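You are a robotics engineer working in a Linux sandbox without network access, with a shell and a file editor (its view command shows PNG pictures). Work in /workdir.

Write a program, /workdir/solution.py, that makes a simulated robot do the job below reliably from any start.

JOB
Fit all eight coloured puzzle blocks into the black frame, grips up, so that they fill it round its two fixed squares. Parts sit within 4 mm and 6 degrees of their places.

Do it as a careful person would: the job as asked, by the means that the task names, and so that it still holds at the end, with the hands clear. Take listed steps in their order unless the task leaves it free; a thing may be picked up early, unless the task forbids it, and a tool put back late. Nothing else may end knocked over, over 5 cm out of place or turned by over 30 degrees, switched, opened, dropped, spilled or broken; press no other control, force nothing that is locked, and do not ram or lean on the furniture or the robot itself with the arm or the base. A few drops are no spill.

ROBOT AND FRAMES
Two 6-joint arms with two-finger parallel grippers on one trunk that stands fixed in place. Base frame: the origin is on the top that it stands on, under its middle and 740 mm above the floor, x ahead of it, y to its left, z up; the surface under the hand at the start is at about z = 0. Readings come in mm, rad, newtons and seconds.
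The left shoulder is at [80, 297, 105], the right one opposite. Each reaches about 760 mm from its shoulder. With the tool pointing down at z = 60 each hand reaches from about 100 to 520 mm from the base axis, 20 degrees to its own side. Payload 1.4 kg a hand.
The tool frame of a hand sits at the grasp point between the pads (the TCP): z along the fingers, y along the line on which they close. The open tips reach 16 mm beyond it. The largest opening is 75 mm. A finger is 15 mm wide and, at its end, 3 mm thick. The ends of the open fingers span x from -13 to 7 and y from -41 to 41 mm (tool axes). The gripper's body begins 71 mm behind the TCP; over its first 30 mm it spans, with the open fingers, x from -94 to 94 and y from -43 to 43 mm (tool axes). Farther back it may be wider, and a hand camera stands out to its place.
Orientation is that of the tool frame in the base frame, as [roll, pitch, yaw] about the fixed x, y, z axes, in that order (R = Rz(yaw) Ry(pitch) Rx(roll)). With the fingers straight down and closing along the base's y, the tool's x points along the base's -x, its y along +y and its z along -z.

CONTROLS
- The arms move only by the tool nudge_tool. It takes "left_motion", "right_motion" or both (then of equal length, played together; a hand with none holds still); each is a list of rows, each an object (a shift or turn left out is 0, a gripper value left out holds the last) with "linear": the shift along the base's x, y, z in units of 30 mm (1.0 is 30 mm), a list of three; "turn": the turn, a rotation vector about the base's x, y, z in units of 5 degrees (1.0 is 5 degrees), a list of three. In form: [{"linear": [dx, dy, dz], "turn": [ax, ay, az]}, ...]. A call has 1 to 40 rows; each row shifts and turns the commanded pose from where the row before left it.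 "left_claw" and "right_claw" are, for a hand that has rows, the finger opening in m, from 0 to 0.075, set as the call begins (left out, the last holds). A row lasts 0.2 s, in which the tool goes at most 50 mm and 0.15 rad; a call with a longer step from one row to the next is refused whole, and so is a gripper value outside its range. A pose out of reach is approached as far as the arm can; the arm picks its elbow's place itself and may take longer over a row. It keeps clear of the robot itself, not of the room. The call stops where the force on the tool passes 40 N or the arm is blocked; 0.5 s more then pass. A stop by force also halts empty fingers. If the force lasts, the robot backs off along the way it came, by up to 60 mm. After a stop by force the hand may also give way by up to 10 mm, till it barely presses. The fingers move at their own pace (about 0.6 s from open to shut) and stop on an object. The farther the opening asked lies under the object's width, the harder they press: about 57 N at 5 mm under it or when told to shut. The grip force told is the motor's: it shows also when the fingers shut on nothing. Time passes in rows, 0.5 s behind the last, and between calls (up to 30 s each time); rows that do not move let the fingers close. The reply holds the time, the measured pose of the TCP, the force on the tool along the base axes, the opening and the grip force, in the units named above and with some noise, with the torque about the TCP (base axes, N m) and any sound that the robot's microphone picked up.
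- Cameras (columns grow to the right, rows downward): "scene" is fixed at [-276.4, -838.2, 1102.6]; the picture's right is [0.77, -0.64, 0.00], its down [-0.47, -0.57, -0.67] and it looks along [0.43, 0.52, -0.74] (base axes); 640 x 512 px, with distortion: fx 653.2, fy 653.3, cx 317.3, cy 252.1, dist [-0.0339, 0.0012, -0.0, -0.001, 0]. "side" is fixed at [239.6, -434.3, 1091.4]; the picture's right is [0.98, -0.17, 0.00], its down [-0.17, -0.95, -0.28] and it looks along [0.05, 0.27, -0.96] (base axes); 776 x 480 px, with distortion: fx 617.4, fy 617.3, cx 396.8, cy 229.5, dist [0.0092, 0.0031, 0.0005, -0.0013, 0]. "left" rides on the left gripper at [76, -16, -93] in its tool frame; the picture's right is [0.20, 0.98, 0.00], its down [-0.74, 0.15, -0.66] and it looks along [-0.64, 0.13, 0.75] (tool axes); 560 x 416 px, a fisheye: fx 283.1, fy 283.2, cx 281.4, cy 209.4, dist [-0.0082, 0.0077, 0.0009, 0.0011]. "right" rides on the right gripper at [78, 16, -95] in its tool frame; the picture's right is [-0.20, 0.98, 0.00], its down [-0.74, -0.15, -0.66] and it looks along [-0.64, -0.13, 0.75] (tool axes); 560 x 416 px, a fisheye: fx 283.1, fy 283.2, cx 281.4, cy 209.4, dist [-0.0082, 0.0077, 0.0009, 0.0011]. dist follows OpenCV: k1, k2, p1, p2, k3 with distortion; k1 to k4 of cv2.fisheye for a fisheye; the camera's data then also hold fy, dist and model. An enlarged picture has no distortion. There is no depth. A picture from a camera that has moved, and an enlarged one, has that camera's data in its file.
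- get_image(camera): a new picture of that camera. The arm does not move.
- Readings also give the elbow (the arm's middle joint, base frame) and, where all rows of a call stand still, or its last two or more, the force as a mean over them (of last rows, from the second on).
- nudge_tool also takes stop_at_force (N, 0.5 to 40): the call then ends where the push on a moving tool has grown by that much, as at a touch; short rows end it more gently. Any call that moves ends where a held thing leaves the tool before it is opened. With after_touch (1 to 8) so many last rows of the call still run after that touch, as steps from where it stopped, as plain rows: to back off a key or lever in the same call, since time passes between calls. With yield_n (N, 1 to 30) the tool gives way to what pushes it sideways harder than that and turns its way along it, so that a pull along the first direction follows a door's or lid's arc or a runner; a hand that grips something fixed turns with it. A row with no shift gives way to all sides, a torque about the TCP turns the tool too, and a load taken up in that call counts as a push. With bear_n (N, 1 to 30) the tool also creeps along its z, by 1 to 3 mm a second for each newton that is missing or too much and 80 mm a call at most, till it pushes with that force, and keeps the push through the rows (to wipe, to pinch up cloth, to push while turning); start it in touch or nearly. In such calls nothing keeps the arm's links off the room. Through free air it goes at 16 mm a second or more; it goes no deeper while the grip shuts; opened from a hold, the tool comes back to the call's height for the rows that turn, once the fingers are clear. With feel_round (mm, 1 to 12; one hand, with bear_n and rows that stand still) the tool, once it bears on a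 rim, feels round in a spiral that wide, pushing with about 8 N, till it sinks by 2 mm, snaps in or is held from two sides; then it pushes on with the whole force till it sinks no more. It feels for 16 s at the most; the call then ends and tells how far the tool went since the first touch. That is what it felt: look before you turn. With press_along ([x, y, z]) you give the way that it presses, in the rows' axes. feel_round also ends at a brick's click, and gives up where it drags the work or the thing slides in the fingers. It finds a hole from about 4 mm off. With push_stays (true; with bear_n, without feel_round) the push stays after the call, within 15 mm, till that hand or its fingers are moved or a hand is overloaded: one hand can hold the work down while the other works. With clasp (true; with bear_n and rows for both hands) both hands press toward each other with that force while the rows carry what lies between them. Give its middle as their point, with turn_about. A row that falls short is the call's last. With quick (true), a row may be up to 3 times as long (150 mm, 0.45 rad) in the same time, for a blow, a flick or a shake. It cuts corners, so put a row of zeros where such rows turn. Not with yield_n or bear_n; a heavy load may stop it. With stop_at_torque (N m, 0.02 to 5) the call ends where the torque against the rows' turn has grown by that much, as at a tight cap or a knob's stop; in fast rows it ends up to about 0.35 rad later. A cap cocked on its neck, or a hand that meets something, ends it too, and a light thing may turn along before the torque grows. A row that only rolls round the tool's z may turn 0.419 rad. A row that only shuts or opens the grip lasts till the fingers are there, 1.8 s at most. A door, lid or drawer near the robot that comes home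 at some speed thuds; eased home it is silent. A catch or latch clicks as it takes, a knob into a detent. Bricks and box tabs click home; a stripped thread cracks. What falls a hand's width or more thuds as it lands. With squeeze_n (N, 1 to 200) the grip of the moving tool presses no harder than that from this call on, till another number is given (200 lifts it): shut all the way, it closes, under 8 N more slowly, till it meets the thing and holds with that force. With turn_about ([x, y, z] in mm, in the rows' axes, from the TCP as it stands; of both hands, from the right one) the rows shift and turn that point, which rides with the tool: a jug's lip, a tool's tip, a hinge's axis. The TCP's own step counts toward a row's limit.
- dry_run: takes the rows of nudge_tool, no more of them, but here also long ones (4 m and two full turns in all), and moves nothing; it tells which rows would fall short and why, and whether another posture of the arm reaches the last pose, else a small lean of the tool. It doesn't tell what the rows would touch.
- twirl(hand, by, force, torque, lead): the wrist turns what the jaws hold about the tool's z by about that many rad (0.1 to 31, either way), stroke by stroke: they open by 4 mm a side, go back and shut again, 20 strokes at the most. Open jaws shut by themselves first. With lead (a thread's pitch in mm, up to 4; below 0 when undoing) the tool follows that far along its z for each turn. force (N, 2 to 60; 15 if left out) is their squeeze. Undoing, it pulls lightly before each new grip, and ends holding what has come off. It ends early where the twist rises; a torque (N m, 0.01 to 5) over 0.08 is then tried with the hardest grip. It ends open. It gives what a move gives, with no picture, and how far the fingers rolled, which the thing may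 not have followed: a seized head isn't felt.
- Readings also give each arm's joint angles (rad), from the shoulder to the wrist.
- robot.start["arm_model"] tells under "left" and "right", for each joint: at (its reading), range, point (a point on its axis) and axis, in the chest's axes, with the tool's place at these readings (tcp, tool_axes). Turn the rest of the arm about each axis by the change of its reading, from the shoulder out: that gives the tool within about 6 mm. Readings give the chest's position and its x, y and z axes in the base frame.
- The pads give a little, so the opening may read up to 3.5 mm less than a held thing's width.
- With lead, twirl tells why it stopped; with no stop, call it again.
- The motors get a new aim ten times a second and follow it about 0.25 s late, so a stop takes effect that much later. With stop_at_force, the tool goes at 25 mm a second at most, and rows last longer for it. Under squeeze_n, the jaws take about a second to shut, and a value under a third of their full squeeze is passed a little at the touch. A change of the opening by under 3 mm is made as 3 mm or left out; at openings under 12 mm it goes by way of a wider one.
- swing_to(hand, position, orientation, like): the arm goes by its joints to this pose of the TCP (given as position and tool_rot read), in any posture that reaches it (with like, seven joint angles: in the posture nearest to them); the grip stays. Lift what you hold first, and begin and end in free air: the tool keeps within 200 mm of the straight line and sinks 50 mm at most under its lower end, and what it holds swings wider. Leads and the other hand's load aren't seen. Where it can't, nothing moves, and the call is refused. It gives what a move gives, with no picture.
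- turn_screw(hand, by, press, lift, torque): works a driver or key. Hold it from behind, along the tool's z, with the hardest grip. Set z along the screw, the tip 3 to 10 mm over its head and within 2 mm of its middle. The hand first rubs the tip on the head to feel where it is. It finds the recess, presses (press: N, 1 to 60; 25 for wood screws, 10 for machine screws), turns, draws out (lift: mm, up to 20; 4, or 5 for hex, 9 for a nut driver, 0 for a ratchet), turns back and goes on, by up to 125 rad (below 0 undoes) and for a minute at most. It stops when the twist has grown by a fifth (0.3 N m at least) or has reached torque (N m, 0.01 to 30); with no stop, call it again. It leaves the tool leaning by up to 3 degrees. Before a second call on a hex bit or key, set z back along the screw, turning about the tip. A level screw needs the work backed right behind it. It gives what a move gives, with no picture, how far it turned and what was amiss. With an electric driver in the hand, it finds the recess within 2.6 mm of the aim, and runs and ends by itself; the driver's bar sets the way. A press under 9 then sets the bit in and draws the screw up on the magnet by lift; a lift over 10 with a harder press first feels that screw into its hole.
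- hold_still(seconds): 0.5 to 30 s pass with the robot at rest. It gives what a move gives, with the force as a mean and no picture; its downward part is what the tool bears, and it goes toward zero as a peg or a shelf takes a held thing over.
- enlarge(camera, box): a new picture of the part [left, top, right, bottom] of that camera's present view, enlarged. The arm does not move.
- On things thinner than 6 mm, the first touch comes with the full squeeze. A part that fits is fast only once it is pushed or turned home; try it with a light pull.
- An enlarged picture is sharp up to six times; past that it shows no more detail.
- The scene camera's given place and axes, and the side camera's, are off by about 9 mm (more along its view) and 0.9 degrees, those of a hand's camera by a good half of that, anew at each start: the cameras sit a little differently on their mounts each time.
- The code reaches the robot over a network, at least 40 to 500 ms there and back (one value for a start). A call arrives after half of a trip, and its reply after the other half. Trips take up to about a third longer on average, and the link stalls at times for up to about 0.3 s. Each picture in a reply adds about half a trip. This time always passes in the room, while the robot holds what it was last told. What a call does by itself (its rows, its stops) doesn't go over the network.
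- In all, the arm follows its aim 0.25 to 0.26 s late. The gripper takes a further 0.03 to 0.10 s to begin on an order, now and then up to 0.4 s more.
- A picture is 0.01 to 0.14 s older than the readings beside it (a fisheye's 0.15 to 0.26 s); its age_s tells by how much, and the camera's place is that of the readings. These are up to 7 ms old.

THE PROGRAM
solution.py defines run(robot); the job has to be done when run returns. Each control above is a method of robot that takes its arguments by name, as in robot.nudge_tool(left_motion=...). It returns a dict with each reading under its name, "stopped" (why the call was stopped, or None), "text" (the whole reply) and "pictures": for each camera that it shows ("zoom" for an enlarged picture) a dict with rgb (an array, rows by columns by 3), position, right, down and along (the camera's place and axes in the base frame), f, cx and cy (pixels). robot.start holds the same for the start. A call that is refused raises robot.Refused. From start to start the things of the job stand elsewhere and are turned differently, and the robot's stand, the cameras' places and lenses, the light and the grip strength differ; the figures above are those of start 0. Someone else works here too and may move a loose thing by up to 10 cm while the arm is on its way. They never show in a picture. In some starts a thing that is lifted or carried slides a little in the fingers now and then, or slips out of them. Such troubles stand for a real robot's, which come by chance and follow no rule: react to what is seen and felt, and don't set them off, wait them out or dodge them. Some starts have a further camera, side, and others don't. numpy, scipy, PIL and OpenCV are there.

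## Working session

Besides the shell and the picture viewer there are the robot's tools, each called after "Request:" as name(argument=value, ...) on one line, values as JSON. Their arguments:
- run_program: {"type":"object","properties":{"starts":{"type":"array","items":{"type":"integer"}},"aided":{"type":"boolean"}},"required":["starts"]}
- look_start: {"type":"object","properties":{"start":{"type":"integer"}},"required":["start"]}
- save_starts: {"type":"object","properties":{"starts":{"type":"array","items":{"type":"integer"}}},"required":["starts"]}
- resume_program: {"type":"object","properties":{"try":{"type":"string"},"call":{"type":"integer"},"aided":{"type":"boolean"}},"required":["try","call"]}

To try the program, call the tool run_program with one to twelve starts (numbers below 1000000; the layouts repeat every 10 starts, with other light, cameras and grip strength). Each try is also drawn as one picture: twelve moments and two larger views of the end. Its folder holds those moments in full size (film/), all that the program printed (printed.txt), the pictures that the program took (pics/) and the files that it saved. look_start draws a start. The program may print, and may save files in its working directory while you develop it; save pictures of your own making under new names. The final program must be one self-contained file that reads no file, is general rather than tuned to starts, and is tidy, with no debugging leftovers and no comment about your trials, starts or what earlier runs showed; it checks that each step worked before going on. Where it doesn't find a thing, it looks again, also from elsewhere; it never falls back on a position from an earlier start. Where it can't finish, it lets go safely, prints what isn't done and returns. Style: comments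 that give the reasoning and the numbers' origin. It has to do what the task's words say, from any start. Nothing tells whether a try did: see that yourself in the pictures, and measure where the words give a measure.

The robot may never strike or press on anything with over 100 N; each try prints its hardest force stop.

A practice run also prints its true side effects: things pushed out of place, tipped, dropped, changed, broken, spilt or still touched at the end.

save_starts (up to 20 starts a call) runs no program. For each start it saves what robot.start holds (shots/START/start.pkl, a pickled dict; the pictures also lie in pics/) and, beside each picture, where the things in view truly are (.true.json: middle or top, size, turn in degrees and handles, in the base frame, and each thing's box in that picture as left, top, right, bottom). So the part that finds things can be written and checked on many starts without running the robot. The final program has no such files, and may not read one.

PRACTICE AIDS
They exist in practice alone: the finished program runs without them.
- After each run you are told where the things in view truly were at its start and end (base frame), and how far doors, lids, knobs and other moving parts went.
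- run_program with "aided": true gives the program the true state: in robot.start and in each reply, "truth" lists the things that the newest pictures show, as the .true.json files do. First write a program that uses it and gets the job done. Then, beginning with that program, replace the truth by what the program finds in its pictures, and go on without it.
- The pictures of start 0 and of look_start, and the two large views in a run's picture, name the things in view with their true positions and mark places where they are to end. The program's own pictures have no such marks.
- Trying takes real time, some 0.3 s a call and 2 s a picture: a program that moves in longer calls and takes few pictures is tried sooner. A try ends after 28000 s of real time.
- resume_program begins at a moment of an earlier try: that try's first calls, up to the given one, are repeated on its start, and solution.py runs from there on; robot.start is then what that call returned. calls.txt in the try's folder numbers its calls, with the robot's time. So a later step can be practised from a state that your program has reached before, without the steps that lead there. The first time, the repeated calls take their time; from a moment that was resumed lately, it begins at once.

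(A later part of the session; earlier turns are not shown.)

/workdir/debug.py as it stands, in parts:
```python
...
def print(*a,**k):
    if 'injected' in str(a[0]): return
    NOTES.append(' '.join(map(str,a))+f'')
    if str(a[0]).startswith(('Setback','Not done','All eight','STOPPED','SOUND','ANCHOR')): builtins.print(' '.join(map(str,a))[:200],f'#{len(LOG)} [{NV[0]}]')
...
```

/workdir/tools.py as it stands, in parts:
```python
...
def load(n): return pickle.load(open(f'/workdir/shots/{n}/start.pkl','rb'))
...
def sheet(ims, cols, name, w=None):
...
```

```bash
cd /workdir && sed -n '1,/^Setback/p' runs/046_start253/notes.txt | grep -v "      dry\|^TEXT" | cut -c1-170 | head -150
```

```text
      go [ 0.78 -9.52 -4.82 -2.57  0.9   2.62] [ 4.48  0.37 13.04  0.11 -2.79  0.09] #1
      go [ -1.71 -14.37   7.84  -4.29  -0.47   0.79] [ 0.49  0.39  6.52  0.   -0.97 -0.13] #2
      go [  2.6  -10.56   6.52  -2.97   4.6   -0.72] [-1.19  0.16  0.9  -0.26  0.4   0.19] #6
   [1] inspect 0.97 fra 0.97/235
   [2] close fra 0.91/537
squares [(2, 2), (6, 5)] [0.01 0.04 0.81 1.  ] #9
      go [ 5.95 -1.71 -1.16  0.88  3.6  -4.08] [-0.05 -0.11  0.5  -0.21  0.11  0.57] #10
   [3] inspect 0.93 pur 0.93/139
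   [4] close pur 0.82/179
BLOCK purple [ 174.54 -176.45    7.77    0.02   -0.01   -0.4 ] True 0.00 [ 0.6  -0.31  2.42  1.    1.57  1.  ] #14
      go [-3.07 -0.23  1.45  1.52 -1.95  4.28] [-0.21  0.46 -0.19 -0.07 -0.17 -0.42] #15
   [5] close pur 0.88/205
take 34.70 [2.37 1.8  0.27 0.   0.72 0.59] #16
      go [ 4.07  1.83 -4.17  1.37 -4.09  3.13] [-0.72 -1.49  0.82  0.18 -0.17  0.05] #19
   [6] close pur 0.86/207
take 7 [0.93 0.84 0.71 0.25 0.22 0.09] #20
      inch [  0.    43.89   0.   -13.41  -7.56  -0.  ] [ 4.4   8.71 12.8  12.16  9.6  11.6 ] #20
      inch [ 0.   23.06  0.   -7.96 -3.2   0.  ] [ 4.4  13.12 12.8  15.39 15.43 11.6 ] #21
      inch [ 0. -0.  0. -0. -0. -0.] [ 4.4   7.42 12.8  15.57 12.93 11.6 ] #22
at grip [ 0.06 -0.29  0.72  1.8   1.15  0.05] #22
gripped 11.80 #23
      go [ 1.91 -2.24 -7.51  1.93  0.69  3.08] [ 0.63 -1.46  2.03  0.34  0.28 -0.06] #24
   [7] close pur 0.89/183
held [-0.34 -0.96  0.18 -0.91 -0.01 -0.02] #25
      go [ 2.43 -6.03 -3.31  1.59 -4.01  7.73] [-1.29 -0.78  2.15  0.42 -0.25 -0.29] #26
   [8] sight fra 0.90/299 pur 0.87/127
      go [-0.32 -0.78  1.06 -2.43  0.65  5.06] [ 0.16 -0.55 -0.14  0.12  0.03 -0.3 ] #29
   [9] sight fra 0.90/228 pur 0.90/143
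      go [-1.04 -7.43  2.82  0.19 -5.9   2.  ] [-0.77  0.4   1.02  0.24 -0.34 -0.16] #31
   [10] sight fra 0.85/234 pur 0.75/125
gate [ 0.   21.26  0.   11.2   1.22  3.77] purple [ 0.46 -4.62  0.24] z 12.61 tilt 2.59 target [-0.15  0.14  0.03] 0.66 #32
      inch [ 0.   0.   0.  11.2  0.   0. ] [ 4.4  10.9  12.8  12.46  9.6  11.6 ] #32
      inch [0.   0.   0.   2.69 1.84 4.11] [ 4.4  10.9  12.8  14.52  9.6  11.6 ] #33
      inch [0.   0.   0.   0.   3.29 4.15] [ 4.4  10.9  12.8  16.62 10.55 13.84] #34
      inch [ 0.    0.    0.   -0.    3.29  4.15] [ 4.4  10.9  12.8  16.62 14.5  18.81] #35
      inch [ 0.    0.    0.    0.   -0.   -7.63] [ 4.4  10.9  12.8  16.62 11.78  8.97] #36
      inch [ 0.    0.    0.    0.   -2.11 -4.62] [ 4.4  10.9  12.8  16.62 11.78 13.82] #37
      inch [ 0.    0.    0.    0.   -2.62 -0.  ] [ 4.4  10.9  12.8  16.62 14.18 16.27] #38
      inch [ 0.    0.    0.    0.   -2.11 -0.  ] [ 4.4  10.9  12.8  16.62 17.36 16.27] #39
      inch [ 0.    0.    0.    0.   -3.12 -4.61] [ 4.4  10.9  12.8  16.62 19.94 16.27] #40
      inch [ 0.  0.  0.  0. -0. -0.] [ 4.4  10.9  12.8  16.62 20.99 16.08] #41
   [11] sight fra 0.86/224 pur 0.80/141
gate [ 0.   20.41  0.    0.11  3.75  3.67] purple [-0.6  -2.   -0.19] z 12.15 tilt 1.99 target [-0.15  0.14  0.03] 0.66 #42
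      inch [ 0.    0.    0.    0.   -3.75 -0.  ] [ 4.4  10.83 12.8  12.38  9.6  11.6 ] #42
      inch [ 0.    0.    0.    0.   -5.95 -5.58] [ 4.4  10.83 12.8  12.38 15.28 11.6 ] #43
      inch [ 0.    0.    0.    0.   -2.57 -0.  ] [ 4.4  10.83 12.8  12.38 19.88 15.01] #44
      inch [0. 0. 0. 0. 0. 0.] [ 4.4  10.83 12.8  12.38 24.   15.01] #45
   [12] sight fra 0.86/214 pur 0.76/142
gate [ 0.   20.23  0.    0.39  2.59  1.34] purple [-0.39 -1.92 -0.06] z 12.19 tilt 2.02 target [-0.15  0.14  0.03] 0.66 #46
      inch [ 0.   25.62  0.   -0.   -2.62 -0.  ] [ 4.4  10.83 12.8  12.37  9.6  11.6 ] #46
      inch [ 0.   10.05  0.   -0.   -2.42 -0.  ] [ 4.4  13.73 12.8  12.37 10.94 11.6 ] #47
      inch [ 0.   -4.67  0.   -0.   -3.02 -0.  ] [ 4.4   7.5  12.8  12.37 11.7  11.6 ] #48
      inch [ 0.   -0.    0.   -0.   -2.52 -0.  ] [ 4.4  13.47 12.8  12.37 15.3  11.6 ] #49
      inch [ 0.   -5.34  0.   -1.61 -0.   -0.  ] [ 4.4  13.47 12.8  12.37 18.35 11.6 ] #50
      inch [ 0. -0.  0. -0. -0. -0.] [ 4.4  18.19 12.8  13.27 18.35 11.6 ] #51
entered purple [-0.33  0.61 -0.03] z 6.75 tilt 0.37 target [-0.15  0.14  0.03] 0.66 #51
      inch [  0.    41.86   0.   -16.75  -1.82  -0.  ] [ 4.4  10.85 12.8  12.25  9.6  11.6 ] #51
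      inch [ 0.   24.23  0.   -8.36 -0.   -0.  ] [ 4.4  12.2  12.8  11.53 12.46 11.6 ] #52
      inch [ 0.    7.25  0.   -5.77 -0.    0.  ] [ 4.4  14.04 12.8  15.53 12.46 11.6 ] #53
      inch [ 0.    6.08  0.   -4.25 -0.    0.  ] [ 4.4  20.92 12.8  21.09 12.46 11.6 ] #54
      inch [ 0.    7.36  0.   -4.29 -0.    0.  ] [ 4.4  25.56 12.8  27.31 12.46 11.6 ] #55
      inch [0.   7.15 0.   0.   0.   0.  ] [ 4.4  25.56 12.8  27.31 12.46 11.6 ] #56
      inch [0.   7.5  0.   0.   3.24 0.  ] [ 4.4  25.26 12.8  27.31 12.46 11.6 ] #57
      inch [ 0.    8.64  0.    1.85  0.   -0.  ] [ 4.4  21.29 12.8  27.31 16.86 11.6 ] #58
      inch [ 0.   10.44  0.    0.    0.   -0.  ] [ 4.4  20.24 12.8  19.3  16.86 11.6 ] #59
      inch [ 0.    9.68  0.    2.03  0.   -0.  ] [ 4.4  22.51 12.8  19.3  16.86 11.6 ] #60
      inch [ 0.   11.57  0.    1.64  4.47 -0.  ] [ 4.4  25.56 12.8  15.01 16.86 11.6 ] #61
      inch [ 0.   11.2   0.    2.72  3.46 -0.  ] [ 4.4  25.56 12.8   9.62 19.19 11.6 ] #62
   [13] sight fra 0.86/260 pur 0.82/130
floor purple [ 1.6  -2.89 -0.06] z 2.69 tilt 3.69 target [-0.15  0.14  0.03] 0.66 #64
      go [-2.58 -7.54  2.16 -0.   -3.32  2.41] [-0.04  0.01  1.08  0.3  -0.19 -0.27] #65
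   [14] sight fra 0.88/238 pur 0.82/154
gate [ 0.   13.64  0.    7.61  4.37  5.42] purple [ 0.97 -2.88  0.33] z 11.38 tilt 2.38 target [-0.15  0.14  0.03] 0.66 #66
      inch [0.   0.   0.   7.61 4.37 5.42] [ 4.4  10.85 12.8  12.47  9.6  11.6 ] #66
      inch [0.   0.   0.   6.96 3.54 0.  ] [ 4.4  10.85 12.8  20.53 12.29 13.27] #67
      inch [0.   0.   0.   4.65 2.97 0.  ] [ 4.4  10.85 12.8  25.6  15.54 13.27] #68
      inch [ 0.    0.    0.   -4.75 -0.    4.33] [ 4.4  10.85 12.8  18.09  9.9  13.27] #69
      inch [0.   0.   0.   2.43 0.   0.  ] [ 4.4  10.85 12.8  13.02  9.9  14.39] #70
      inch [ 0.  0.  0.  0. -0.  0.] [ 4.4  10.85 12.8  14.56  9.9  14.39] #71
   [15] sight fra 0.84/220 pur 0.82/146
gate [ 0.   13.27  0.    0.83  4.05  3.68] purple [-0.71 -1.16 -0.2 ] z 10.81 tilt 1.81 target [-0.15  0.14  0.03] 0.66 #72
      inch [ 0.    0.    0.   -0.   -4.05 -0.  ] [ 4.4  10.81 12.8  12.38  9.6  11.6 ] #72
      inch [ 0.    0.    0.   -2.06 -5.05 -7.66] [ 4.4  10.81 12.8  12.38 14.61 11.6 ] #73
      inch [ 0.    0.    0.    2.47 -0.   -0.  ] [ 4.4  10.81 12.8   9.34 20.74 18.14] #74
      inch [ 0.    0.    0.    2.03 -2.13 -0.  ] [ 4.4  10.81 12.8  12.21 20.74 18.14] #75
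      inch [ 0.  0.  0.  0. -0. -0.] [ 4.4  10.81 12.8  12.71 20.77 18.14] #76
   [16] sight fra 0.86/225 pur 0.86/133
gate [ 0.   13.27  0.    2.39  0.81  0.86] purple [-0.05 -1.84 -0.03] z 11.00 tilt 1.91 target [-0.15  0.14  0.03] 0.66 #77
      inch [ 0.   18.68  0.    0.   -0.   -0.  ] [ 4.4  10.83 12.8  12.39  9.6  11.6 ] #77
      inch [ 0. -0.  0.  0.  0. -0.] [ 4.4   6.77 12.8  12.39  9.6  11.6 ] #78
entered purple [ 0.18  0.14 -0.  ] z 6.89 tilt 0.65 target [-0.15  0.14  0.03] 0.66 #78
      inch [  0.    42.     0.   -15.01   0.    -0.  ] [ 4.4  10.85 12.8  12.29  9.6  11.6 ] #78
      inch [ 0.   24.49  0.   -9.87 -0.    0.  ] [ 4.4  13.55 12.8  12.87  9.6  11.6 ] #79
      inch [ 0.    8.89  0.   -6.   -0.    0.  ] [ 4.4  16.17 12.8  17.34  9.6  11.6 ] #80
      inch [ 0.    8.23  0.   -4.65 -0.    0.  ] [ 4.4  25.18 12.8  23.68  9.6  11.6 ] #81
      inch [0.   6.19 0.   3.47 3.31 0.  ] [ 4.4  19.33 12.8  27.36  9.6  11.6 ] #82
      inch [ 0.    8.01  0.    2.72  3.35 -0.  ] [ 4.4  20.91 12.8  25.21 13.88 11.6 ] #83
      inch [0.   7.07 0.   3.22 5.37 0.  ] [ 4.4  23.44 12.8  24.29 18.19 11.6 ] #84
      inch [ 0.   10.66  0.    3.45  5.17  0.  ] [ 4.4  21.84 12.8  18.32 23.86 11.6 ] #85
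      inch [ 0.   10.65  0.    3.42  4.69  0.  ] [ 4.4  25.3  12.8  16.25 24.   11.6 ] #86
      inch [ 0.   10.4   0.    4.72  4.68 -0.  ] [ 4.4  25.56 12.8  18.31 24.   11.6 ] #87
      inch [ 0.   13.9   0.    4.93  4.33  0.  ] [ 4.4  22.66 12.8  11.21 24.   11.6 ] #88
      inch [ 0.   15.7   0.    4.41  0.   -0.  ] [ 4.4  25.56 12.8   8.3  24.   11.6 ] #89
   [17] sight fra 0.89/257 pur 0.80/127
floor purple [ 1.57 -3.73 -0.09] z 2.91 tilt 4.07 target [-0.15  0.14  0.03] 0.66 #91
      go [ -4.32 -12.01   4.8    1.13  -5.81   0.71] [-0.05  0.83  1.44  0.34 -0.33 -0.27] #92
   [18] sight fra 0.88/239 pur 0.79/138
gate [ 0.   13.54  0.   11.19  5.19  6.52] purple [ 1.16 -3.77  0.4 ] z 11.42 tilt 2.41 target [-0.15  0.14  0.03] 0.66 #93
      inch [ 0.    0.    0.   11.19  5.19  6.52] [ 4.4  10.89 12.8  12.48  9.6  11.6 ] #93
      inch [0.   0.   0.   5.41 0.   0.  ] [ 4.4  10.89 12.8  18.29  9.73 10.11] #94
      inch [0.   0.   0.   4.71 3.04 0.  ] [ 4.4  10.89 12.8  23.13  9.73 10.11] #95
      inch [ 0.    0.    0.   -4.84 -2.7   0.  ] [ 4.4  10.89 12.8  17.17 10.39 10.11] #96
      inch [ 0.    0.    0.    3.04 -0.    0.  ] [ 4.4  10.89 12.8  12.38 12.99 10.11] #97
      inch [ 0.    0.    0.    2.66 -2.77  0.  ] [ 4.4  10.89 12.8  15.5  12.99 10.11] #98
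      inch [ 0.    0.    0.    3.07 -0.    0.  ] [ 4.4  10.89 12.8  18.8  16.36 10.11] #99
      inch [ 0.    0.    0.    2.54 -0.    0.  ] [ 4.4  10.89 12.8  22.33 16.36 10.11] #100
      inch [ 0.    0.    0.   -1.99  0.    0.  ] [ 4.4  10.89 12.8  18.85 16.36 10.11] #101
      inch [0.   0.   0.   4.28 1.92 0.  ] [ 4.4  10.89 12.8  13.91 16.36 10.11] #102
      inch [ 0.    0.    0.    0.   -2.98  0.  ] [ 4.4  10.89 12.8  14.42 11.66 10.11] #103
      inch [ 0.   0.   0.   0.  -4.7  0. ] [ 4.4  10.89 12.8  14.42 12.78 10.11] #104
   [19] sight fra 0.87/228 pur 0.84/148
gate [ 0.   10.02  0.    0.23  6.01  1.68] purple [-1.12 -0.94 -0.08] z 10.09 tilt 1.49 target [-0.15  0.14  0.03] 0.66 #106
      inch [ 0.    0.    0.   -0.   -6.01 -0.  ] [ 4.4  10.84 12.8  12.33  9.6  11.6 ] #106
      inch [ 0.    0.    0.    0.   -5.52 -0.  ] [ 4.4  10.84 12.8  12.33 16.83 11.6 ] #107
      inch [ 0.    0.    0.    0.   -5.52 -0.  ] [ 4.4  10.84 12.8  12.33 23.45 11.6 ] #108
      inch [ 0.  0.  0.  0.  0. -0.] [ 4.4  10.84 12.8  12.33 19.26 11.6 ] #109
   [20] sight fra 0.86/225 pur 0.83/152
gate [0.   9.97 0.   0.41 2.58 1.58] purple [ 0.57 -1.03 -0.08] z 10.60 tilt 1.44 target [-0.15  0.14  0.03] 0.66 #110
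      inch [ 0.   15.37  0.   -0.    2.53 -0.  ] [ 4.4  10.85 12.8  12.38  9.6  11.6 ] #110
      inch [ 0.   -5.31  0.   -0.    1.95 -0.  ] [ 4.4   6.87 12.8  12.38 11.25 11.6 ] #111
      inch [ 0.   -5.31  0.   -0.    1.94 -0.  ] [ 4.4  13.74 12.8  12.38 13.59 11.6 ] #112
      inch [ 0.   -5.3   0.   -0.    1.93 -0.  ] [ 4.4  20.61 12.8  12.38 15.91 11.6 ] #113
      inch [ 0.   -0.    0.   -1.68 -0.    0.  ] [ 4.4  25.56 12.8  12.38 14.65 11.6 ] #114
      inch [ 0.   -0.    0.   -2.06 -2.11 -0.  ] [ 4.4  25.56 12.8  14.45 14.65 11.6 ] #115
      inch [ 0. -0.  0. -0. -0.  0.] [ 4.4  25.56 12.8  16.74 17.17 11.6 ] #116
entered purple [-0.25  0.64  0.02] z 6.92 tilt 0.34 target [-0.15  0.14  0.03] 0.66 #116
      inch [  0.    42.6    0.   -17.03  -0.     0.  ] [ 4.4  10.86 12.8  12.28  9.6  11.6 ] #116
      inch [ 0.   15.09  0.   -8.42 -0.   -0.  ] [ 4.4   6.79 12.8   9.5   9.6  11.6 ] #117
      inch [ 0.    7.36  0.   -5.38  0.   -0.  ] [ 4.4  15.37 12.8  16.3   9.6  11.6 ] #118
      inch [ 0.    7.32  0.   -4.09  0.   -0.  ] [ 4.4  19.87 12.8  24.3   9.6  11.6 ] #119
      inch [0.   8.16 0.   0.   3.1  0.  ] [ 4.4  21.57 12.8  27.35  9.6  11.6 ] #120
      inch [0.   8.79 0.   2.79 4.42 0.  ] [ 4.4  19.79 12.8  27.35 16.09 11.6 ] #121
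      inch [ 0.   10.79  0.    1.95  2.62 -0.  ] [ 4.4  17.84 12.8  19.46 19.56 11.6 ] #122
      inch [0.   9.   0.   2.93 4.14 0.  ] [ 4.4  23.18 12.8  18.68 22.98 11.6 ] #123
      inch [ 0.   12.    0.    3.71  5.31  0.  ] [ 4.4  18.07 12.8   9.59 24.   11.6 ] #124
      inch [ 0.   12.78  0.    4.2   4.16 -0.  ] [ 4.4  22.47 12.8   7.68 24.   11.6 ] #125
      inch [ 0.   14.03  0.    4.98  4.16  0.  ] [ 4.4  22.08 12.8   7.68 24.   11.6 ] #126
      inch [ 0.   16.15  0.    5.05  3.89 -0.  ] [ 4.4  20.17 12.8   7.68 24.   11.6 ] #127
   [21] sight fra 0.88/263 pur 0.88/139
floor purple [ 0.83 -4.32 -0.18] z 3.73 tilt 5.42 target [-0.15  0.14  0.03] 0.66 #129
```

```bash
cd /workdir && python3 -c "
import cv2,tools
ims=[cv2.imread(f'runs/046_start253/ov/{k:03d}.jpg')[...,::-1] for k in (12,13,17,21,25,28)]
tools.sheet(ims,3,'view/lift.png',1500)"; sed -n '/^floor purple \[ 0.83/,/^Setback/p' runs/046_start253/notes.txt | grep -v "      dry\|^TEXT\|inch" | cut -c1-170 | head -30; sed -n '/^Setback/,/^seat/p' runs/046_start253/notes.txt | grep -v "      dry\|^TEXT" | cut -c1-170 | tail -32
```

```text
floor purple [ 0.83 -4.32 -0.18] z 3.73 tilt 5.42 target [-0.15  0.14  0.03] 0.66 #129
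      go [  1.64 -10.83   3.97   0.02  -2.1    7.07] [-0.73  0.43  1.2   0.38 -0.14 -0.29] #130
   [22] sight fra 0.87/240 pur 0.79/150
gate [ 0.   15.03  0.    8.69  0.33  3.72] purple [ 0.18 -3.42  0.23] z 11.39 tilt 2.39 target [-0.15  0.14  0.03] 0.66 #131
   [23] sight fra 0.86/229 pur 0.84/147
gate [ 0.   16.26  0.    3.36  1.87  0.26] purple [-0.41  0.54  0.  ] z 5.48 tilt 0.37 target [-0.15  0.14  0.03] 0.66 #141
   [24] sight fra 0.83/232 pur 0.88/128
gate [ 0.   24.35  0.    6.33  1.93  1.27] purple [-0.44  0.54  0.06] z 3.98 tilt 0.63 target [-0.15  0.14  0.03] 0.66 #146
   [25] sight fra 0.85/222 pur 0.84/111
gate [ 0.   31.7   0.    8.76  1.79  1.8 ] purple [-0.43  0.59  0.08] z 2.62 tilt 0.96 target [-0.15  0.14  0.03] 0.66 #150
   [26] sight fra 0.87/222 pur 0.82/111
gate [ 0.   31.1   0.    8.44  1.52  0.28] purple [-0.36  0.5  -0.04] z 2.76 tilt 1.11 target [-0.15  0.14  0.03] 0.66 #154
   [27] sight fra 0.81/222 pur 0.86/111
gate [ 0.   32.33  0.    9.04  1.19  0.8 ] purple [-0.31  0.52  0.02] z 2.54 tilt 1.23 target [-0.15  0.14  0.03] 0.66 #158
entered purple [-0.2  -0.05 -0.06] z 6.73 tilt 0.53 target [-0.15  0.14  0.03] 0.66 #161
   [28] sight fra 0.88/263 pur 0.81/146
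floor purple [ 1.75 -5.1  -0.23] z 5.42 tilt 8.00 target [-0.15  0.14  0.03] 0.66 #174
      go [  6.22 -10.72  -1.19   9.66   2.21   2.3 ] [-1.02  1.54  2.17  0.11  0.1   0.23] #175
   [29] sight fra 0.80/257 pur 0.81/153
gate [ 0.    5.1   0.   12.86  4.58  3.15] purple [ 1.05 -4.03 -0.16] z 9.84 tilt 2.56 target [-0.15  0.14  0.03] 0.66 #176
   [30] sight fra 0.86/228 pur 0.83/149
gate [0.   2.12 0.   0.2  0.97 3.45] purple [ 0.22 -0.31 -0.19] z 9.05 tilt 1.50 target [-0.15  0.14  0.03] 0.66 #180
entered purple [-0.31 -0.33 -0.17] z 7.74 tilt 1.16 target [-0.15  0.14  0.03] 0.66 #188
   [31] sight fra 0.86/256 pur 0.83/127
floor purple [ 0.87 -4.8  -0.03] z 2.33 tilt 3.09 target [-0.15  0.14  0.03] 0.66 #201
      go [ -0.38  -5.58 -12.25  16.84   0.06  -0.33] [-0.09  0.69  4.17  0.06  0.    0.  ] #203
   [32] sight fra 0.83/450 pur 0.94/146
doubt purple 0.94 -0.45 0.13 #204
   [33] sight fra 0.81/307 pur 0.84/174
seat purple 0.84 0.03 0.28 | pur [ 0.65 -5.31 -0.34] #205
      go [ 2.95 -9.65  3.3  -2.3   1.72 -2.27] [-0.08 -0.26  1.16  0.03  0.5   0.3 ] #239
   [44] sight fra 0.92/316 pur 0.91/128
gate [ 0.   24.06  0.    6.82  2.84  7.33] purple [ 0.74 -4.04 -0.41] z 12.88 tilt 2.28 target [-0.15  0.14  0.03] 0.66 #240
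      inch [ 0.    0.    0.    6.82 -2.84 -7.33] [ 4.4  10.98 12.8  12.21  9.6  11.6 ] #240
      inch [ 0.    0.    0.    4.84 -3.16 -0.  ] [ 4.4  10.98 12.8  16.81 10.52 13.45] #241
      inch [ 0.    0.    0.    1.64 -2.08 -0.  ] [ 4.4  10.98 12.8  20.18 13.48 13.45] #242
      inch [ 0.  0.  0. -0. -0. -0.] [ 4.4  10.98 12.8  19.64 17.79 13.45] #243
   [45] sight fra 0.94/321 pur 0.92/137
gate [ 0.   23.51  0.    0.6   2.49  3.03] purple [ 0.19 -2.28 -0.17] z 13.06 tilt 1.92 target [-0.15  0.14  0.03] 0.66 #244
      inch [ 0.   28.27  0.   -0.   -2.5  -0.  ] [ 4.4  10.93 12.8  12.14  9.6  11.6 ] #244
      inch [ 0.   14.62  0.   -2.22 -4.29 -4.09] [ 4.4  16.84 12.8  12.14 12.24 11.6 ] #245
      inch [ 0.   -0.    0.   -0.   -3.58 -0.  ] [ 4.4  14.86 12.8  12.97 16.9  11.98] #246
      inch [ 0.   -0.    0.   -1.64 -3.97 -0.  ] [ 4.4  14.86 12.8  12.97 21.2  11.98] #247
      inch [ 0.   -0.    0.    0.   -2.31 -0.  ] [ 4.4  14.86 12.8  13.15 22.53 11.98] #248
      inch [ 0.  -0.   0.   0.   5.1 -0. ] [ 4.4  14.86 12.8  13.15 16.58 11.98] #249
      inch [ 0.  -0.   0.   0.   3.8 -0. ] [ 4.4  14.86 12.8  13.15 20.36 11.98] #250
      inch [ 0.   -0.    0.    0.   -6.58 -0.  ] [ 4.4  14.86 12.8  13.15 14.82 11.98] #251
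      inch [ 0.   -0.    0.    0.   -5.93 -0.  ] [ 4.4  14.86 12.8  13.15 21.55 11.98] #252
      inch [ 0.   -0.    0.    0.    3.47 -0.  ] [ 4.4  14.86 12.8  13.15 18.58 11.98] #253
      inch [ 0.  -0.   0.   0.   2.9 -0. ] [ 4.4  14.86 12.8  13.15 22.18 11.98] #254
      inch [ 0. -0.  0.  0.  0. -0.] [ 4.4  14.86 12.8  13.15 23.33 11.98] #255
entered purple [ 0.13  0.12 -0.13] z 7.09 tilt 0.59 target [-0.15  0.14  0.03] 0.66 #255
      inch [  0.    37.96   0.   -13.74   0.    -0.  ] [ 4.4  10.95 12.8  12.08  9.6  11.6 ] #255
      inch [ 0.   24.71  0.   -6.12  0.   -0.  ] [ 4.4  15.45 12.8  11.87  9.6  11.6 ] #256
      inch [ 0.    8.05  0.   -3.26  0.   -0.  ] [ 4.4  19.11 12.8  12.98  9.6  11.6 ] #257
      inch [ 0.    7.32  0.   -2.34 -2.27 -4.21] [ 4.4  24.96 12.8  17.38  9.6  11.6 ] #258
      inch [ 0.    7.03  0.   -2.1   0.   -0.  ] [ 4.4  25.69 12.8  19.22 12.6  16.72] #259
   [46] sight fra 0.95/328 pur 0.90/111
floor purple [ 1.23 -0.58  0.05] z 0.76 tilt 0.90 target [-0.15  0.14  0.03] 0.66 #261
      go [-1.69 -7.25 -7.93  3.96  0.41  0.4 ] [ 1.41  0.07  3.24  0.13  0.63 -0.11] #263
   [47] sight fra 0.95/459 pur 0.93/88
seat purple 0.93 0.50 0.06 | pur [ 1.09 -0.77 -0.16] #264
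```

View /workdir/view/lift.png

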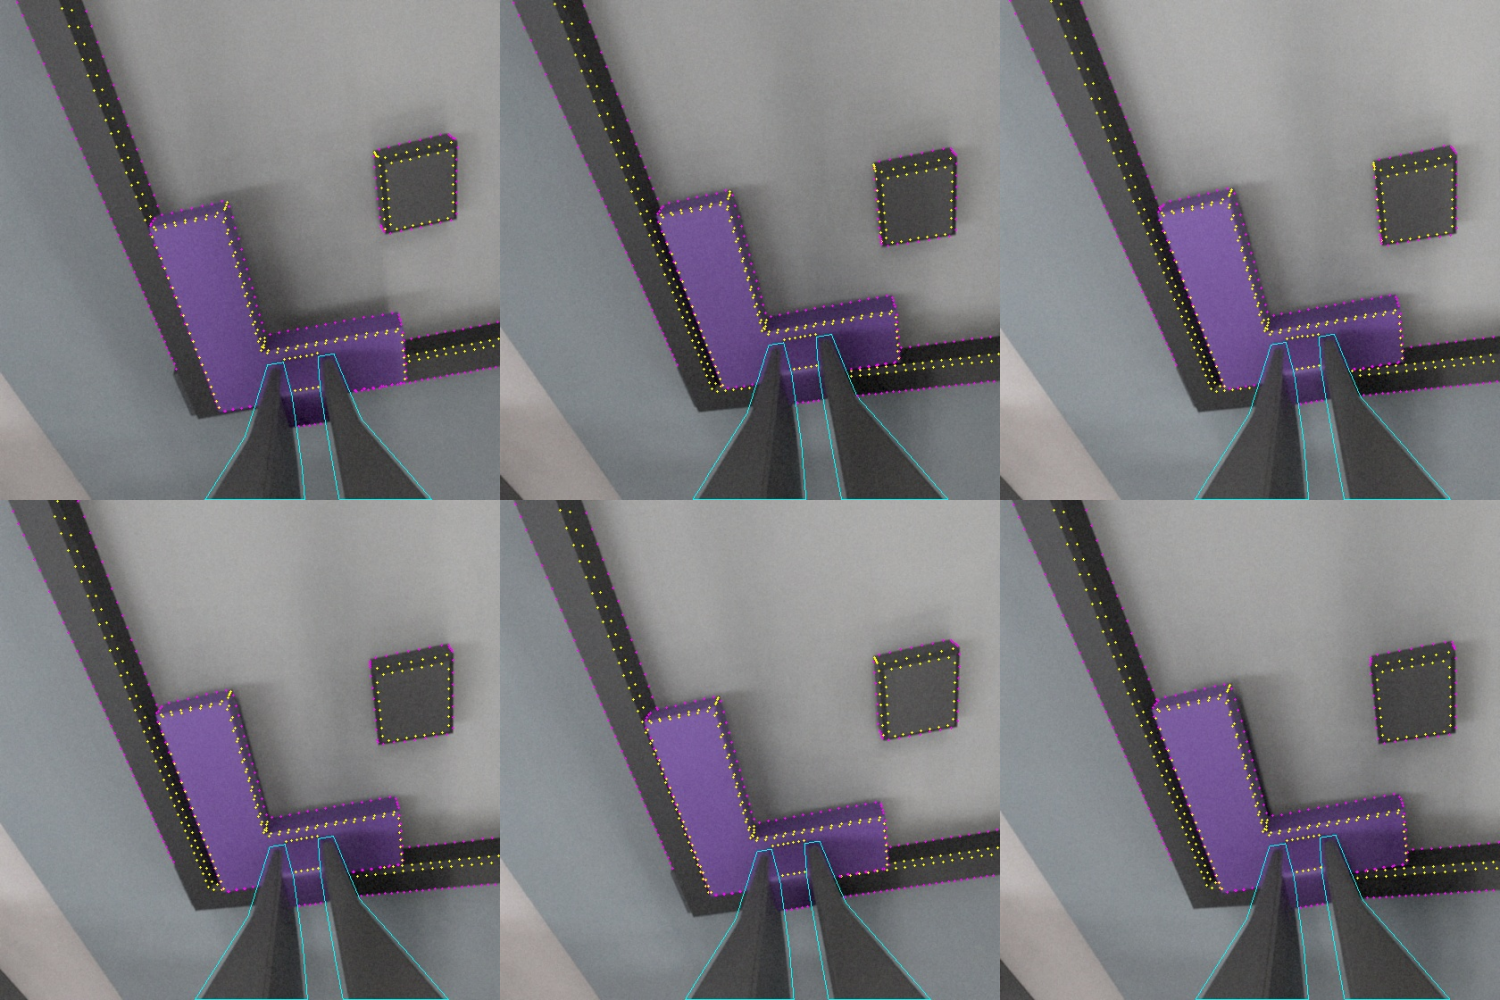

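```bash
cd /workdir && python3 - <<'E'
import pickle,numpy as np
L=pickle.load(open('runs/046_start253/log.pkl','rb'))
for i,(n,kw,r) in enumerate(L[:270],1):
    if n in('enlarge','get_image') and 'truth' in r and i>25:
        t=r['truth']; t=t if isinstance(t,list) else t.get('things',t)
        s=[(x['name'][7:12],x['centre'],x.get('turn',x.get('turned'))) for x in t if 'frame' in x['name'] or 'board' in x['name'] or (abs(x['centre'][0]-272)<15 and abs(x['centre'][1]+223)<15)]
        print(i,s,np.round(r['right_force'],1))
print(t[0])
E
```

```text
Traceback (most recent call last):
  File "<stdin>", line 7, in <module>
KeyError: 'right_force'
```

```bash
cd /workdir && python3 - <<'E'
import pickle,numpy as np
L=pickle.load(open('runs/046_start253/log.pkl','rb'))
for i,(n,kw,r) in enumerate(L[:270],1):
    if n in('enlarge','get_image') and 'truth' in r and i>25:
        t=r['truth']; t=t if isinstance(t,list) else t.get('things',t)
        s=[(x['name'][7:12],x['centre'],x.get('size')) for x in t if 'frame' in x['name'] or 'board' in x['name'] or (abs(x['centre'][0]-272)<15 and abs(x['centre'][1]+223)<15)]
        print(i,s)
print(t[0])
for i in range(50,66):
    n,kw,r=L[i]; print(i+1,n,r.get('right_position'),r.get('right_force'))
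E
```

```text
27 [('block', [268.0, -221.0, 70.0], [59.0, 59.0, 28.0]), ('frame', [300.0, -185.0, 16.0], [161.0, 141.0, 16.0]), ('board', [300.0, -185.0, 7.0], [670.0, 280.0, 13.0])]
30 [('block', [270.0, -224.0, 60.0], [59.0, 59.0, 28.0]), ('frame', [300.0, -185.0, 16.0], [161.0, 141.0, 16.0]), ('board', [300.0, -185.0, 7.0], [670.0, 280.0, 13.0])]
32 [('block', [274.0, -225.0, 40.0], [59.0, 59.0, 28.0]), ('frame', [300.0, -185.0, 16.0], [161.0, 141.0, 16.0]), ('board', [300.0, -185.0, 7.0], [670.0, 280.0, 13.0])]
42 [('block', [272.0, -226.0, 39.0], [59.0, 59.0, 28.0]), ('frame', [300.0, -185.0, 16.0], [161.0, 141.0, 16.0]), ('board', [300.0, -185.0, 7.0], [670.0, 280.0, 13.0])]
46 [('block', [272.0, -226.0, 40.0], [59.0, 59.0, 28.0]), ('frame', [300.0, -185.0, 16.0], [161.0, 141.0, 16.0]), ('board', [300.0, -185.0, 7.0], [670.0, 280.0, 13.0])]
64 [('block', [274.0, -224.0, 29.0], [59.0, 59.0, 28.0]), ('frame', [300.0, -185.0, 16.0], [161.0, 141.0, 16.0]), ('board', [300.0, -185.0, 7.0], [670.0, 280.0, 13.0])]
66 [('block', [273.0, -224.0, 39.0], [59.0, 59.0, 28.0]), ('frame', [300.0, -185.0, 16.0], [161.0, 141.0, 16.0]), ('board', [300.0, -185.0, 7.0], [670.0, 280.0, 13.0])]
72 [('block', [271.0, -226.0, 38.0], [59.0, 59.0, 28.0]), ('frame', [300.0, -185.0, 16.0], [161.0, 141.0, 16.0]), ('board', [300.0, -185.0, 7.0], [670.0, 280.0, 13.0])]
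77 [('block', [272.0, -225.0, 38.0], [59.0, 59.0, 28.0]), ('frame', [300.0, -185.0, 16.0], [161.0, 141.0, 16.0]), ('board', [300.0, -185.0, 7.0], [670.0, 280.0, 13.0])]
91 [('block', [275.0, -224.0, 29.0], [59.0, 59.0, 28.0]), ('frame', [300.0, -185.0, 16.0], [161.0, 141.0, 16.0]), ('board', [300.0, -185.0, 7.0], [670.0, 280.0, 13.0])]
93 [('block', [274.0, -224.0, 39.0], [59.0, 59.0, 28.0]), ('frame', [300.0, -185.0, 16.0], [161.0, 141.0, 16.0]), ('board', [300.0, -185.0, 7.0], [670.0, 280.0, 13.0])]
106 [('block', [271.0, -226.0, 37.0], [59.0, 59.0, 28.0]), ('frame', [300.0, -185.0, 16.0], [161.0, 141.0, 16.0]), ('board', [300.0, -185.0, 7.0], [670.0, 280.0, 13.0])]
110 [('block', [271.0, -225.0, 38.0], [59.0, 59.0, 28.0]), ('frame', [300.0, -185.0, 16.0], [161.0, 141.0, 16.0]), ('board', [300.0, -185.0, 7.0], [670.0, 280.0, 13.0])]
129 [('block', [276.0, -224.0, 30.0], [59.0, 59.0, 28.0]), ('frame', [300.0, -185.0, 16.0], [161.0, 141.0, 16.0]), ('board', [300.0, -185.0, 7.0], [670.0, 280.0, 13.0])]
131 [('block', [273.0, -225.0, 39.0], [59.0, 59.0, 28.0]), ('frame', [300.0, -185.0, 16.0], [161.0, 141.0, 16.0]), ('board', [300.0, -185.0, 7.0], [670.0, 280.0, 13.0])]
141 [('block', [270.0, -225.0, 33.0], [59.0, 59.0, 28.0]), ('frame', [300.0, -185.0, 16.0], [161.0, 141.0, 16.0]), ('board', [300.0, -185.0, 7.0], [670.0, 280.0, 13.0])]
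146 [('block', [270.0, -225.0, 31.0], [59.0, 59.0, 28.0]), ('frame', [300.0, -185.0, 16.0], [161.0, 141.0, 16.0]), ('board', [300.0, -185.0, 7.0], [670.0, 280.0, 13.0])]
150 [('block', [270.0, -226.0, 30.0], [59.0, 59.0, 28.0]), ('frame', [300.0, -185.0, 16.0], [161.0, 141.0, 16.0]), ('board', [300.0, -185.0, 7.0], [670.0, 280.0, 13.0])]
154 [('block', [270.0, -225.0, 30.0], [59.0, 59.0, 28.0]), ('frame', [300.0, -185.0, 16.0], [161.0, 141.0, 16.0]), ('board', [300.0, -185.0, 7.0], [670.0, 280.0, 13.0])]
158 [('block', [270.0, -225.0, 29.0], [59.0, 59.0, 28.0]), ('frame', [300.0, -185.0, 16.0], [161.0, 141.0, 16.0]), ('board', [300.0, -185.0, 7.0], [670.0, 280.0, 13.0])]
174 [('block', [277.0, -223.0, 31.0], [59.0, 59.0, 28.0]), ('frame', [300.0, -185.0, 16.0], [161.0, 141.0, 16.0]), ('board', [300.0, -185.0, 7.0], [670.0, 280.0, 13.0])]
176 [('block', [274.0, -224.0, 37.0], [59.0, 59.0, 28.0]), ('frame', [300.0, -185.0, 16.0], [161.0, 141.0, 16.0]), ('board', [300.0, -185.0, 7.0], [670.0, 280.0, 13.0])]
180 [('block', [270.0, -225.0, 36.0], [59.0, 59.0, 28.0]), ('frame', [300.0, -185.0, 16.0], [161.0, 141.0, 16.0]), ('board', [300.0, -185.0, 7.0], [670.0, 280.0, 13.0])]
201 [('block', [276.0, -224.0, 29.0], [59.0, 59.0, 28.0]), ('frame', [300.0, -185.0, 16.0], [161.0, 141.0, 16.0]), ('board', [300.0, -185.0, 7.0], [670.0, 280.0, 13.0])]
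204 [('block', [276.0, -224.0, 27.0], [59.0, 59.0, 28.0]), ('frame', [300.0, -185.0, 16.0], [161.0, 141.0, 16.0]), ('board', [300.0, -185.0, 7.0], [670.0, 280.0, 13.0])]
205 [('block', [276.0, -224.0, 27.0], [59.0, 59.0, 28.0]), ('frame', [300.0, -185.0, 16.0], [161.0, 141.0, 16.0]), ('board', [300.0, -185.0, 7.0], [670.0, 280.0, 13.0])]
210 [('block', [276.0, -224.0, 27.0], [59.0, 59.0, 28.0]), ('frame', [300.0, -185.0, 16.0], [161.0, 141.0, 16.0]), ('board', [300.0, -185.0, 7.0], [670.0, 280.0, 13.0])]
211 [('block', [276.0, -224.0, 27.0], [59.0, 59.0, 28.0]), ('frame', [300.0, -185.0, 16.0], [161.0, 141.0, 16.0]), ('board', [300.0, -185.0, 7.0], [670.0, 280.0, 13.0])]
213 [('block', [276.0, -224.0, 27.0], [59.0, 59.0, 28.0]), ('frame', [300.0, -185.0, 16.0], [161.0, 141.0, 16.0]), ('board', [300.0, -185.0, 7.0], [670.0, 280.0, 13.0])]
214 [('block', [276.0, -224.0, 27.0], [59.0, 59.0, 28.0]), ('frame', [300.0, -185.0, 16.0], [161.0, 141.0, 16.0]), ('board', [300.0, -185.0, 7.0], [670.0, 280.0, 13.0])]
215 [('block', [276.0, -224.0, 27.0], [59.0, 59.0, 28.0]), ('frame', [300.0, -185.0, 16.0], [161.0, 141.0, 16.0]), ('board', [300.0, -185.0, 7.0], [670.0, 280.0, 13.0])]
220 [('block', [276.0, -224.0, 27.0], [59.0, 59.0, 28.0]), ('frame', [300.0, -185.0, 16.0], [161.0, 141.0, 16.0]), ('board', [300.0, -185.0, 7.0], [670.0, 280.0, 13.0])]
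224 [('block', [276.0, -224.0, 27.0], [59.0, 59.0, 28.0]), ('frame', [300.0, -185.0, 16.0], [161.0, 141.0, 16.0]), ('board', [300.0, -185.0, 7.0], [670.0, 280.0, 13.0])]
233 [('block', [276.0, -224.0, 76.0], [59.0, 59.0, 28.0]), ('frame', [300.0, -185.0, 16.0], [161.0, 141.0, 16.0]), ('board', [300.0, -185.0, 7.0], [670.0, 280.0, 13.0])]
235 [('block', [272.0, -225.0, 72.0], [59.0, 59.0, 28.0]), ('frame', [300.0, -185.0, 16.0], [161.0, 141.0, 16.0]), ('board', [300.0, -185.0, 7.0], [670.0, 280.0, 13.0])]
238 [('block', [271.0, -225.0, 60.0], [59.0, 59.0, 28.0]), ('frame', [300.0, -185.0, 16.0], [161.0, 141.0, 16.0]), ('board', [300.0, -185.0, 7.0], [670.0, 280.0, 13.0])]
240 [('block', [274.0, -224.0, 40.0], [59.0, 59.0, 28.0]), ('frame', [300.0, -185.0, 16.0], [161.0, 141.0, 16.0]), ('board', [300.0, -185.0, 7.0], [670.0, 280.0, 13.0])]
244 [('block', [272.0, -225.0, 40.0], [59.0, 59.0, 28.0]), ('frame', [300.0, -185.0, 16.0], [161.0, 141.0, 16.0]), ('board', [300.0, -185.0, 7.0], [670.0, 280.0, 13.0])]
261 [('block', [271.0, -224.0, 27.0], [59.0, 59.0, 28.0]), ('frame', [300.0, -185.0, 16.0], [161.0, 141.0, 16.0]), ('board', [300.0, -185.0, 7.0], [670.0, 280.0, 13.0])]
264 [('block', [271.0, -224.0, 27.0], [59.0, 59.0, 28.0]), ('frame', [300.0, -185.0, 16.0], [161.0, 141.0, 16.0]), ('board', [300.0, -185.0, 7.0], [670.0, 280.0, 13.0])]
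266 [('block', [271.0, -224.0, 27.0], [59.0, 59.0, 28.0]), ('frame', [300.0, -185.0, 16.0], [161.0, 141.0, 16.0]), ('board', [300.0, -185.0, 7.0], [670.0, 280.0, 13.0])]
267 [('block', [271.0, -224.0, 27.0], [59.0, 59.0, 28.0]), ('frame', [300.0, -185.0, 16.0], [161.0, 141.0, 16.0]), ('board', [300.0, -185.0, 7.0], [670.0, 280.0, 13.0])]
{'name': 'puzzle block', 'centre': [361.0, 164.0, 20.0], 'size': [39.0, 79.0, 28.0], 'yaw': -172.0, 'tilt': 9, 'foot_top_z': [0.0, 40.0]}
51 nudge_tool [270.6, -244.9, 51.1] [0.6, 0.4, -0.2]
52 nudge_tool [271.6, -244.7, 47.8] [-1.5, -0.7, -0.9]
53 nudge_tool [271.2, -244.8, 44.5] [0.0, -0.8, 2.0]
54 nudge_tool [271.5, -244.7, 44.3] [-1.5, -0.6, 3.6]
55 nudge_tool [271.6, -244.5, 44.6] [-0.6, 0.8, 4.5]
56 nudge_tool [272.9, -244.2, 44.6] [0.7, -0.4, 4.9]
57 nudge_tool [273.3, -243.9, 44.7] [0.1, 0.3, 3.1]
58 nudge_tool [273.9, -244.3, 44.7] [0.3, -0.7, 4.4]
59 nudge_tool [274.0, -244.5, 44.9] [-1.4, 0.5, 3.1]
60 nudge_tool [274.6, -244.4, 44.7] [-0.5, -0.3, 3.2]
61 nudge_tool [274.8, -243.8, 45.2] [-0.4, -0.2, 4.3]
62 nudge_tool [275.3, -243.9, 45.0] [-0.4, 0.5, 4.3]
63 nudge_tool [275.6, -244.1, 44.9] [-0.7, -0.1, 4.4]
64 enlarge None None
65 nudge_tool [273.4, -244.8, 56.0] [-0.1, 0.9, -0.1]
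66 enlarge None None
```

```bash
cd /workdir && cat > st.py <<'E'
import sys,glob,re,collections,numpy as np
C=collections.Counter(); Z=[];T=[];O=[];S=[]; n_sink=0;n_seat=0
for f in sorted(sum([glob.glob(f'runs/{p}_start*/notes.txt') for p in sys.argv[1:]],[])):
    n=None
    for l in open(f):
        if l.startswith('entered'): n=0
        elif l.startswith('      inch') and n is not None: n+=1
        elif l.startswith('floor'):
            C[n]+=1; n_sink+=1
            v=[float(x) for x in re.findall(r'-?\d+\.\d*',l)]
            Z.append(v[3]);T.append(v[4]);O.append(np.hypot(v[0],v[1]))
            if v[3]>1.8 or O[-1]>2: print(f[5:17],n,l[:90].strip())
            n=None
        elif l.startswith('seat') and l.count('[')>=1 and '|' in l: n_seat+=1
print(sorted(C.items()),n_sink)
for k,x in (('z',Z),('tilt',T),('off',O)): print(k,np.percentile(x,[10,50,90,97,100]).round(2))
E
python3 st.py 046; python3 st.py 039
```

```text
046_start253 12 floor purple [ 1.6  -2.89 -0.06] z 2.69 tilt 3.69 target [-0.15  0.14  0.03] 0.66 #64
046_start253 12 floor purple [ 1.57 -3.73 -0.09] z 2.91 tilt 4.07 target [-0.15  0.14  0.03] 0.66 #91
046_start253 12 floor purple [ 0.83 -4.32 -0.18] z 3.73 tilt 5.42 target [-0.15  0.14  0.03] 0.66 #129
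046_start253 12 floor purple [ 1.75 -5.1  -0.23] z 5.42 tilt 8.00 target [-0.15  0.14  0.03] 0.66 #174
046_start253 12 floor purple [ 0.87 -4.8  -0.03] z 2.33 tilt 3.09 target [-0.15  0.14  0.03] 0.66 #201
046_start258 0 floor green [-0.78 -1.39  0.11] z 10.73 tilt 1.14 target [-0.64 -0.67  0.02] 0.14 #365
[(0, 1), (4, 6), (5, 19), (6, 43), (7, 14), (8, 7), (9, 3), (10, 3), (11, 1), (12, 5)] 102
z [-1.000e-02  2.600e-01  7.100e-01  2.900e+00  1.073e+01]
tilt [0.13 0.52 0.96 3.67 8.  ]
off [0.16 0.45 1.23 4.02 5.39]
039_start203 9 floor purple [ 0.76 -2.41 -0.03] z 1.34 tilt 1.97 target [-0.15  0.14  0.03] 0.66 #54
[(4, 4), (5, 21), (6, 22), (7, 10), (8, 4), (9, 1), (12, 1)] 63
z [0.01 0.25 0.59 0.83 1.5 ]
tilt [0.15 0.46 0.87 1.03 1.97]
off [0.15 0.48 0.95 1.55 2.53]
```

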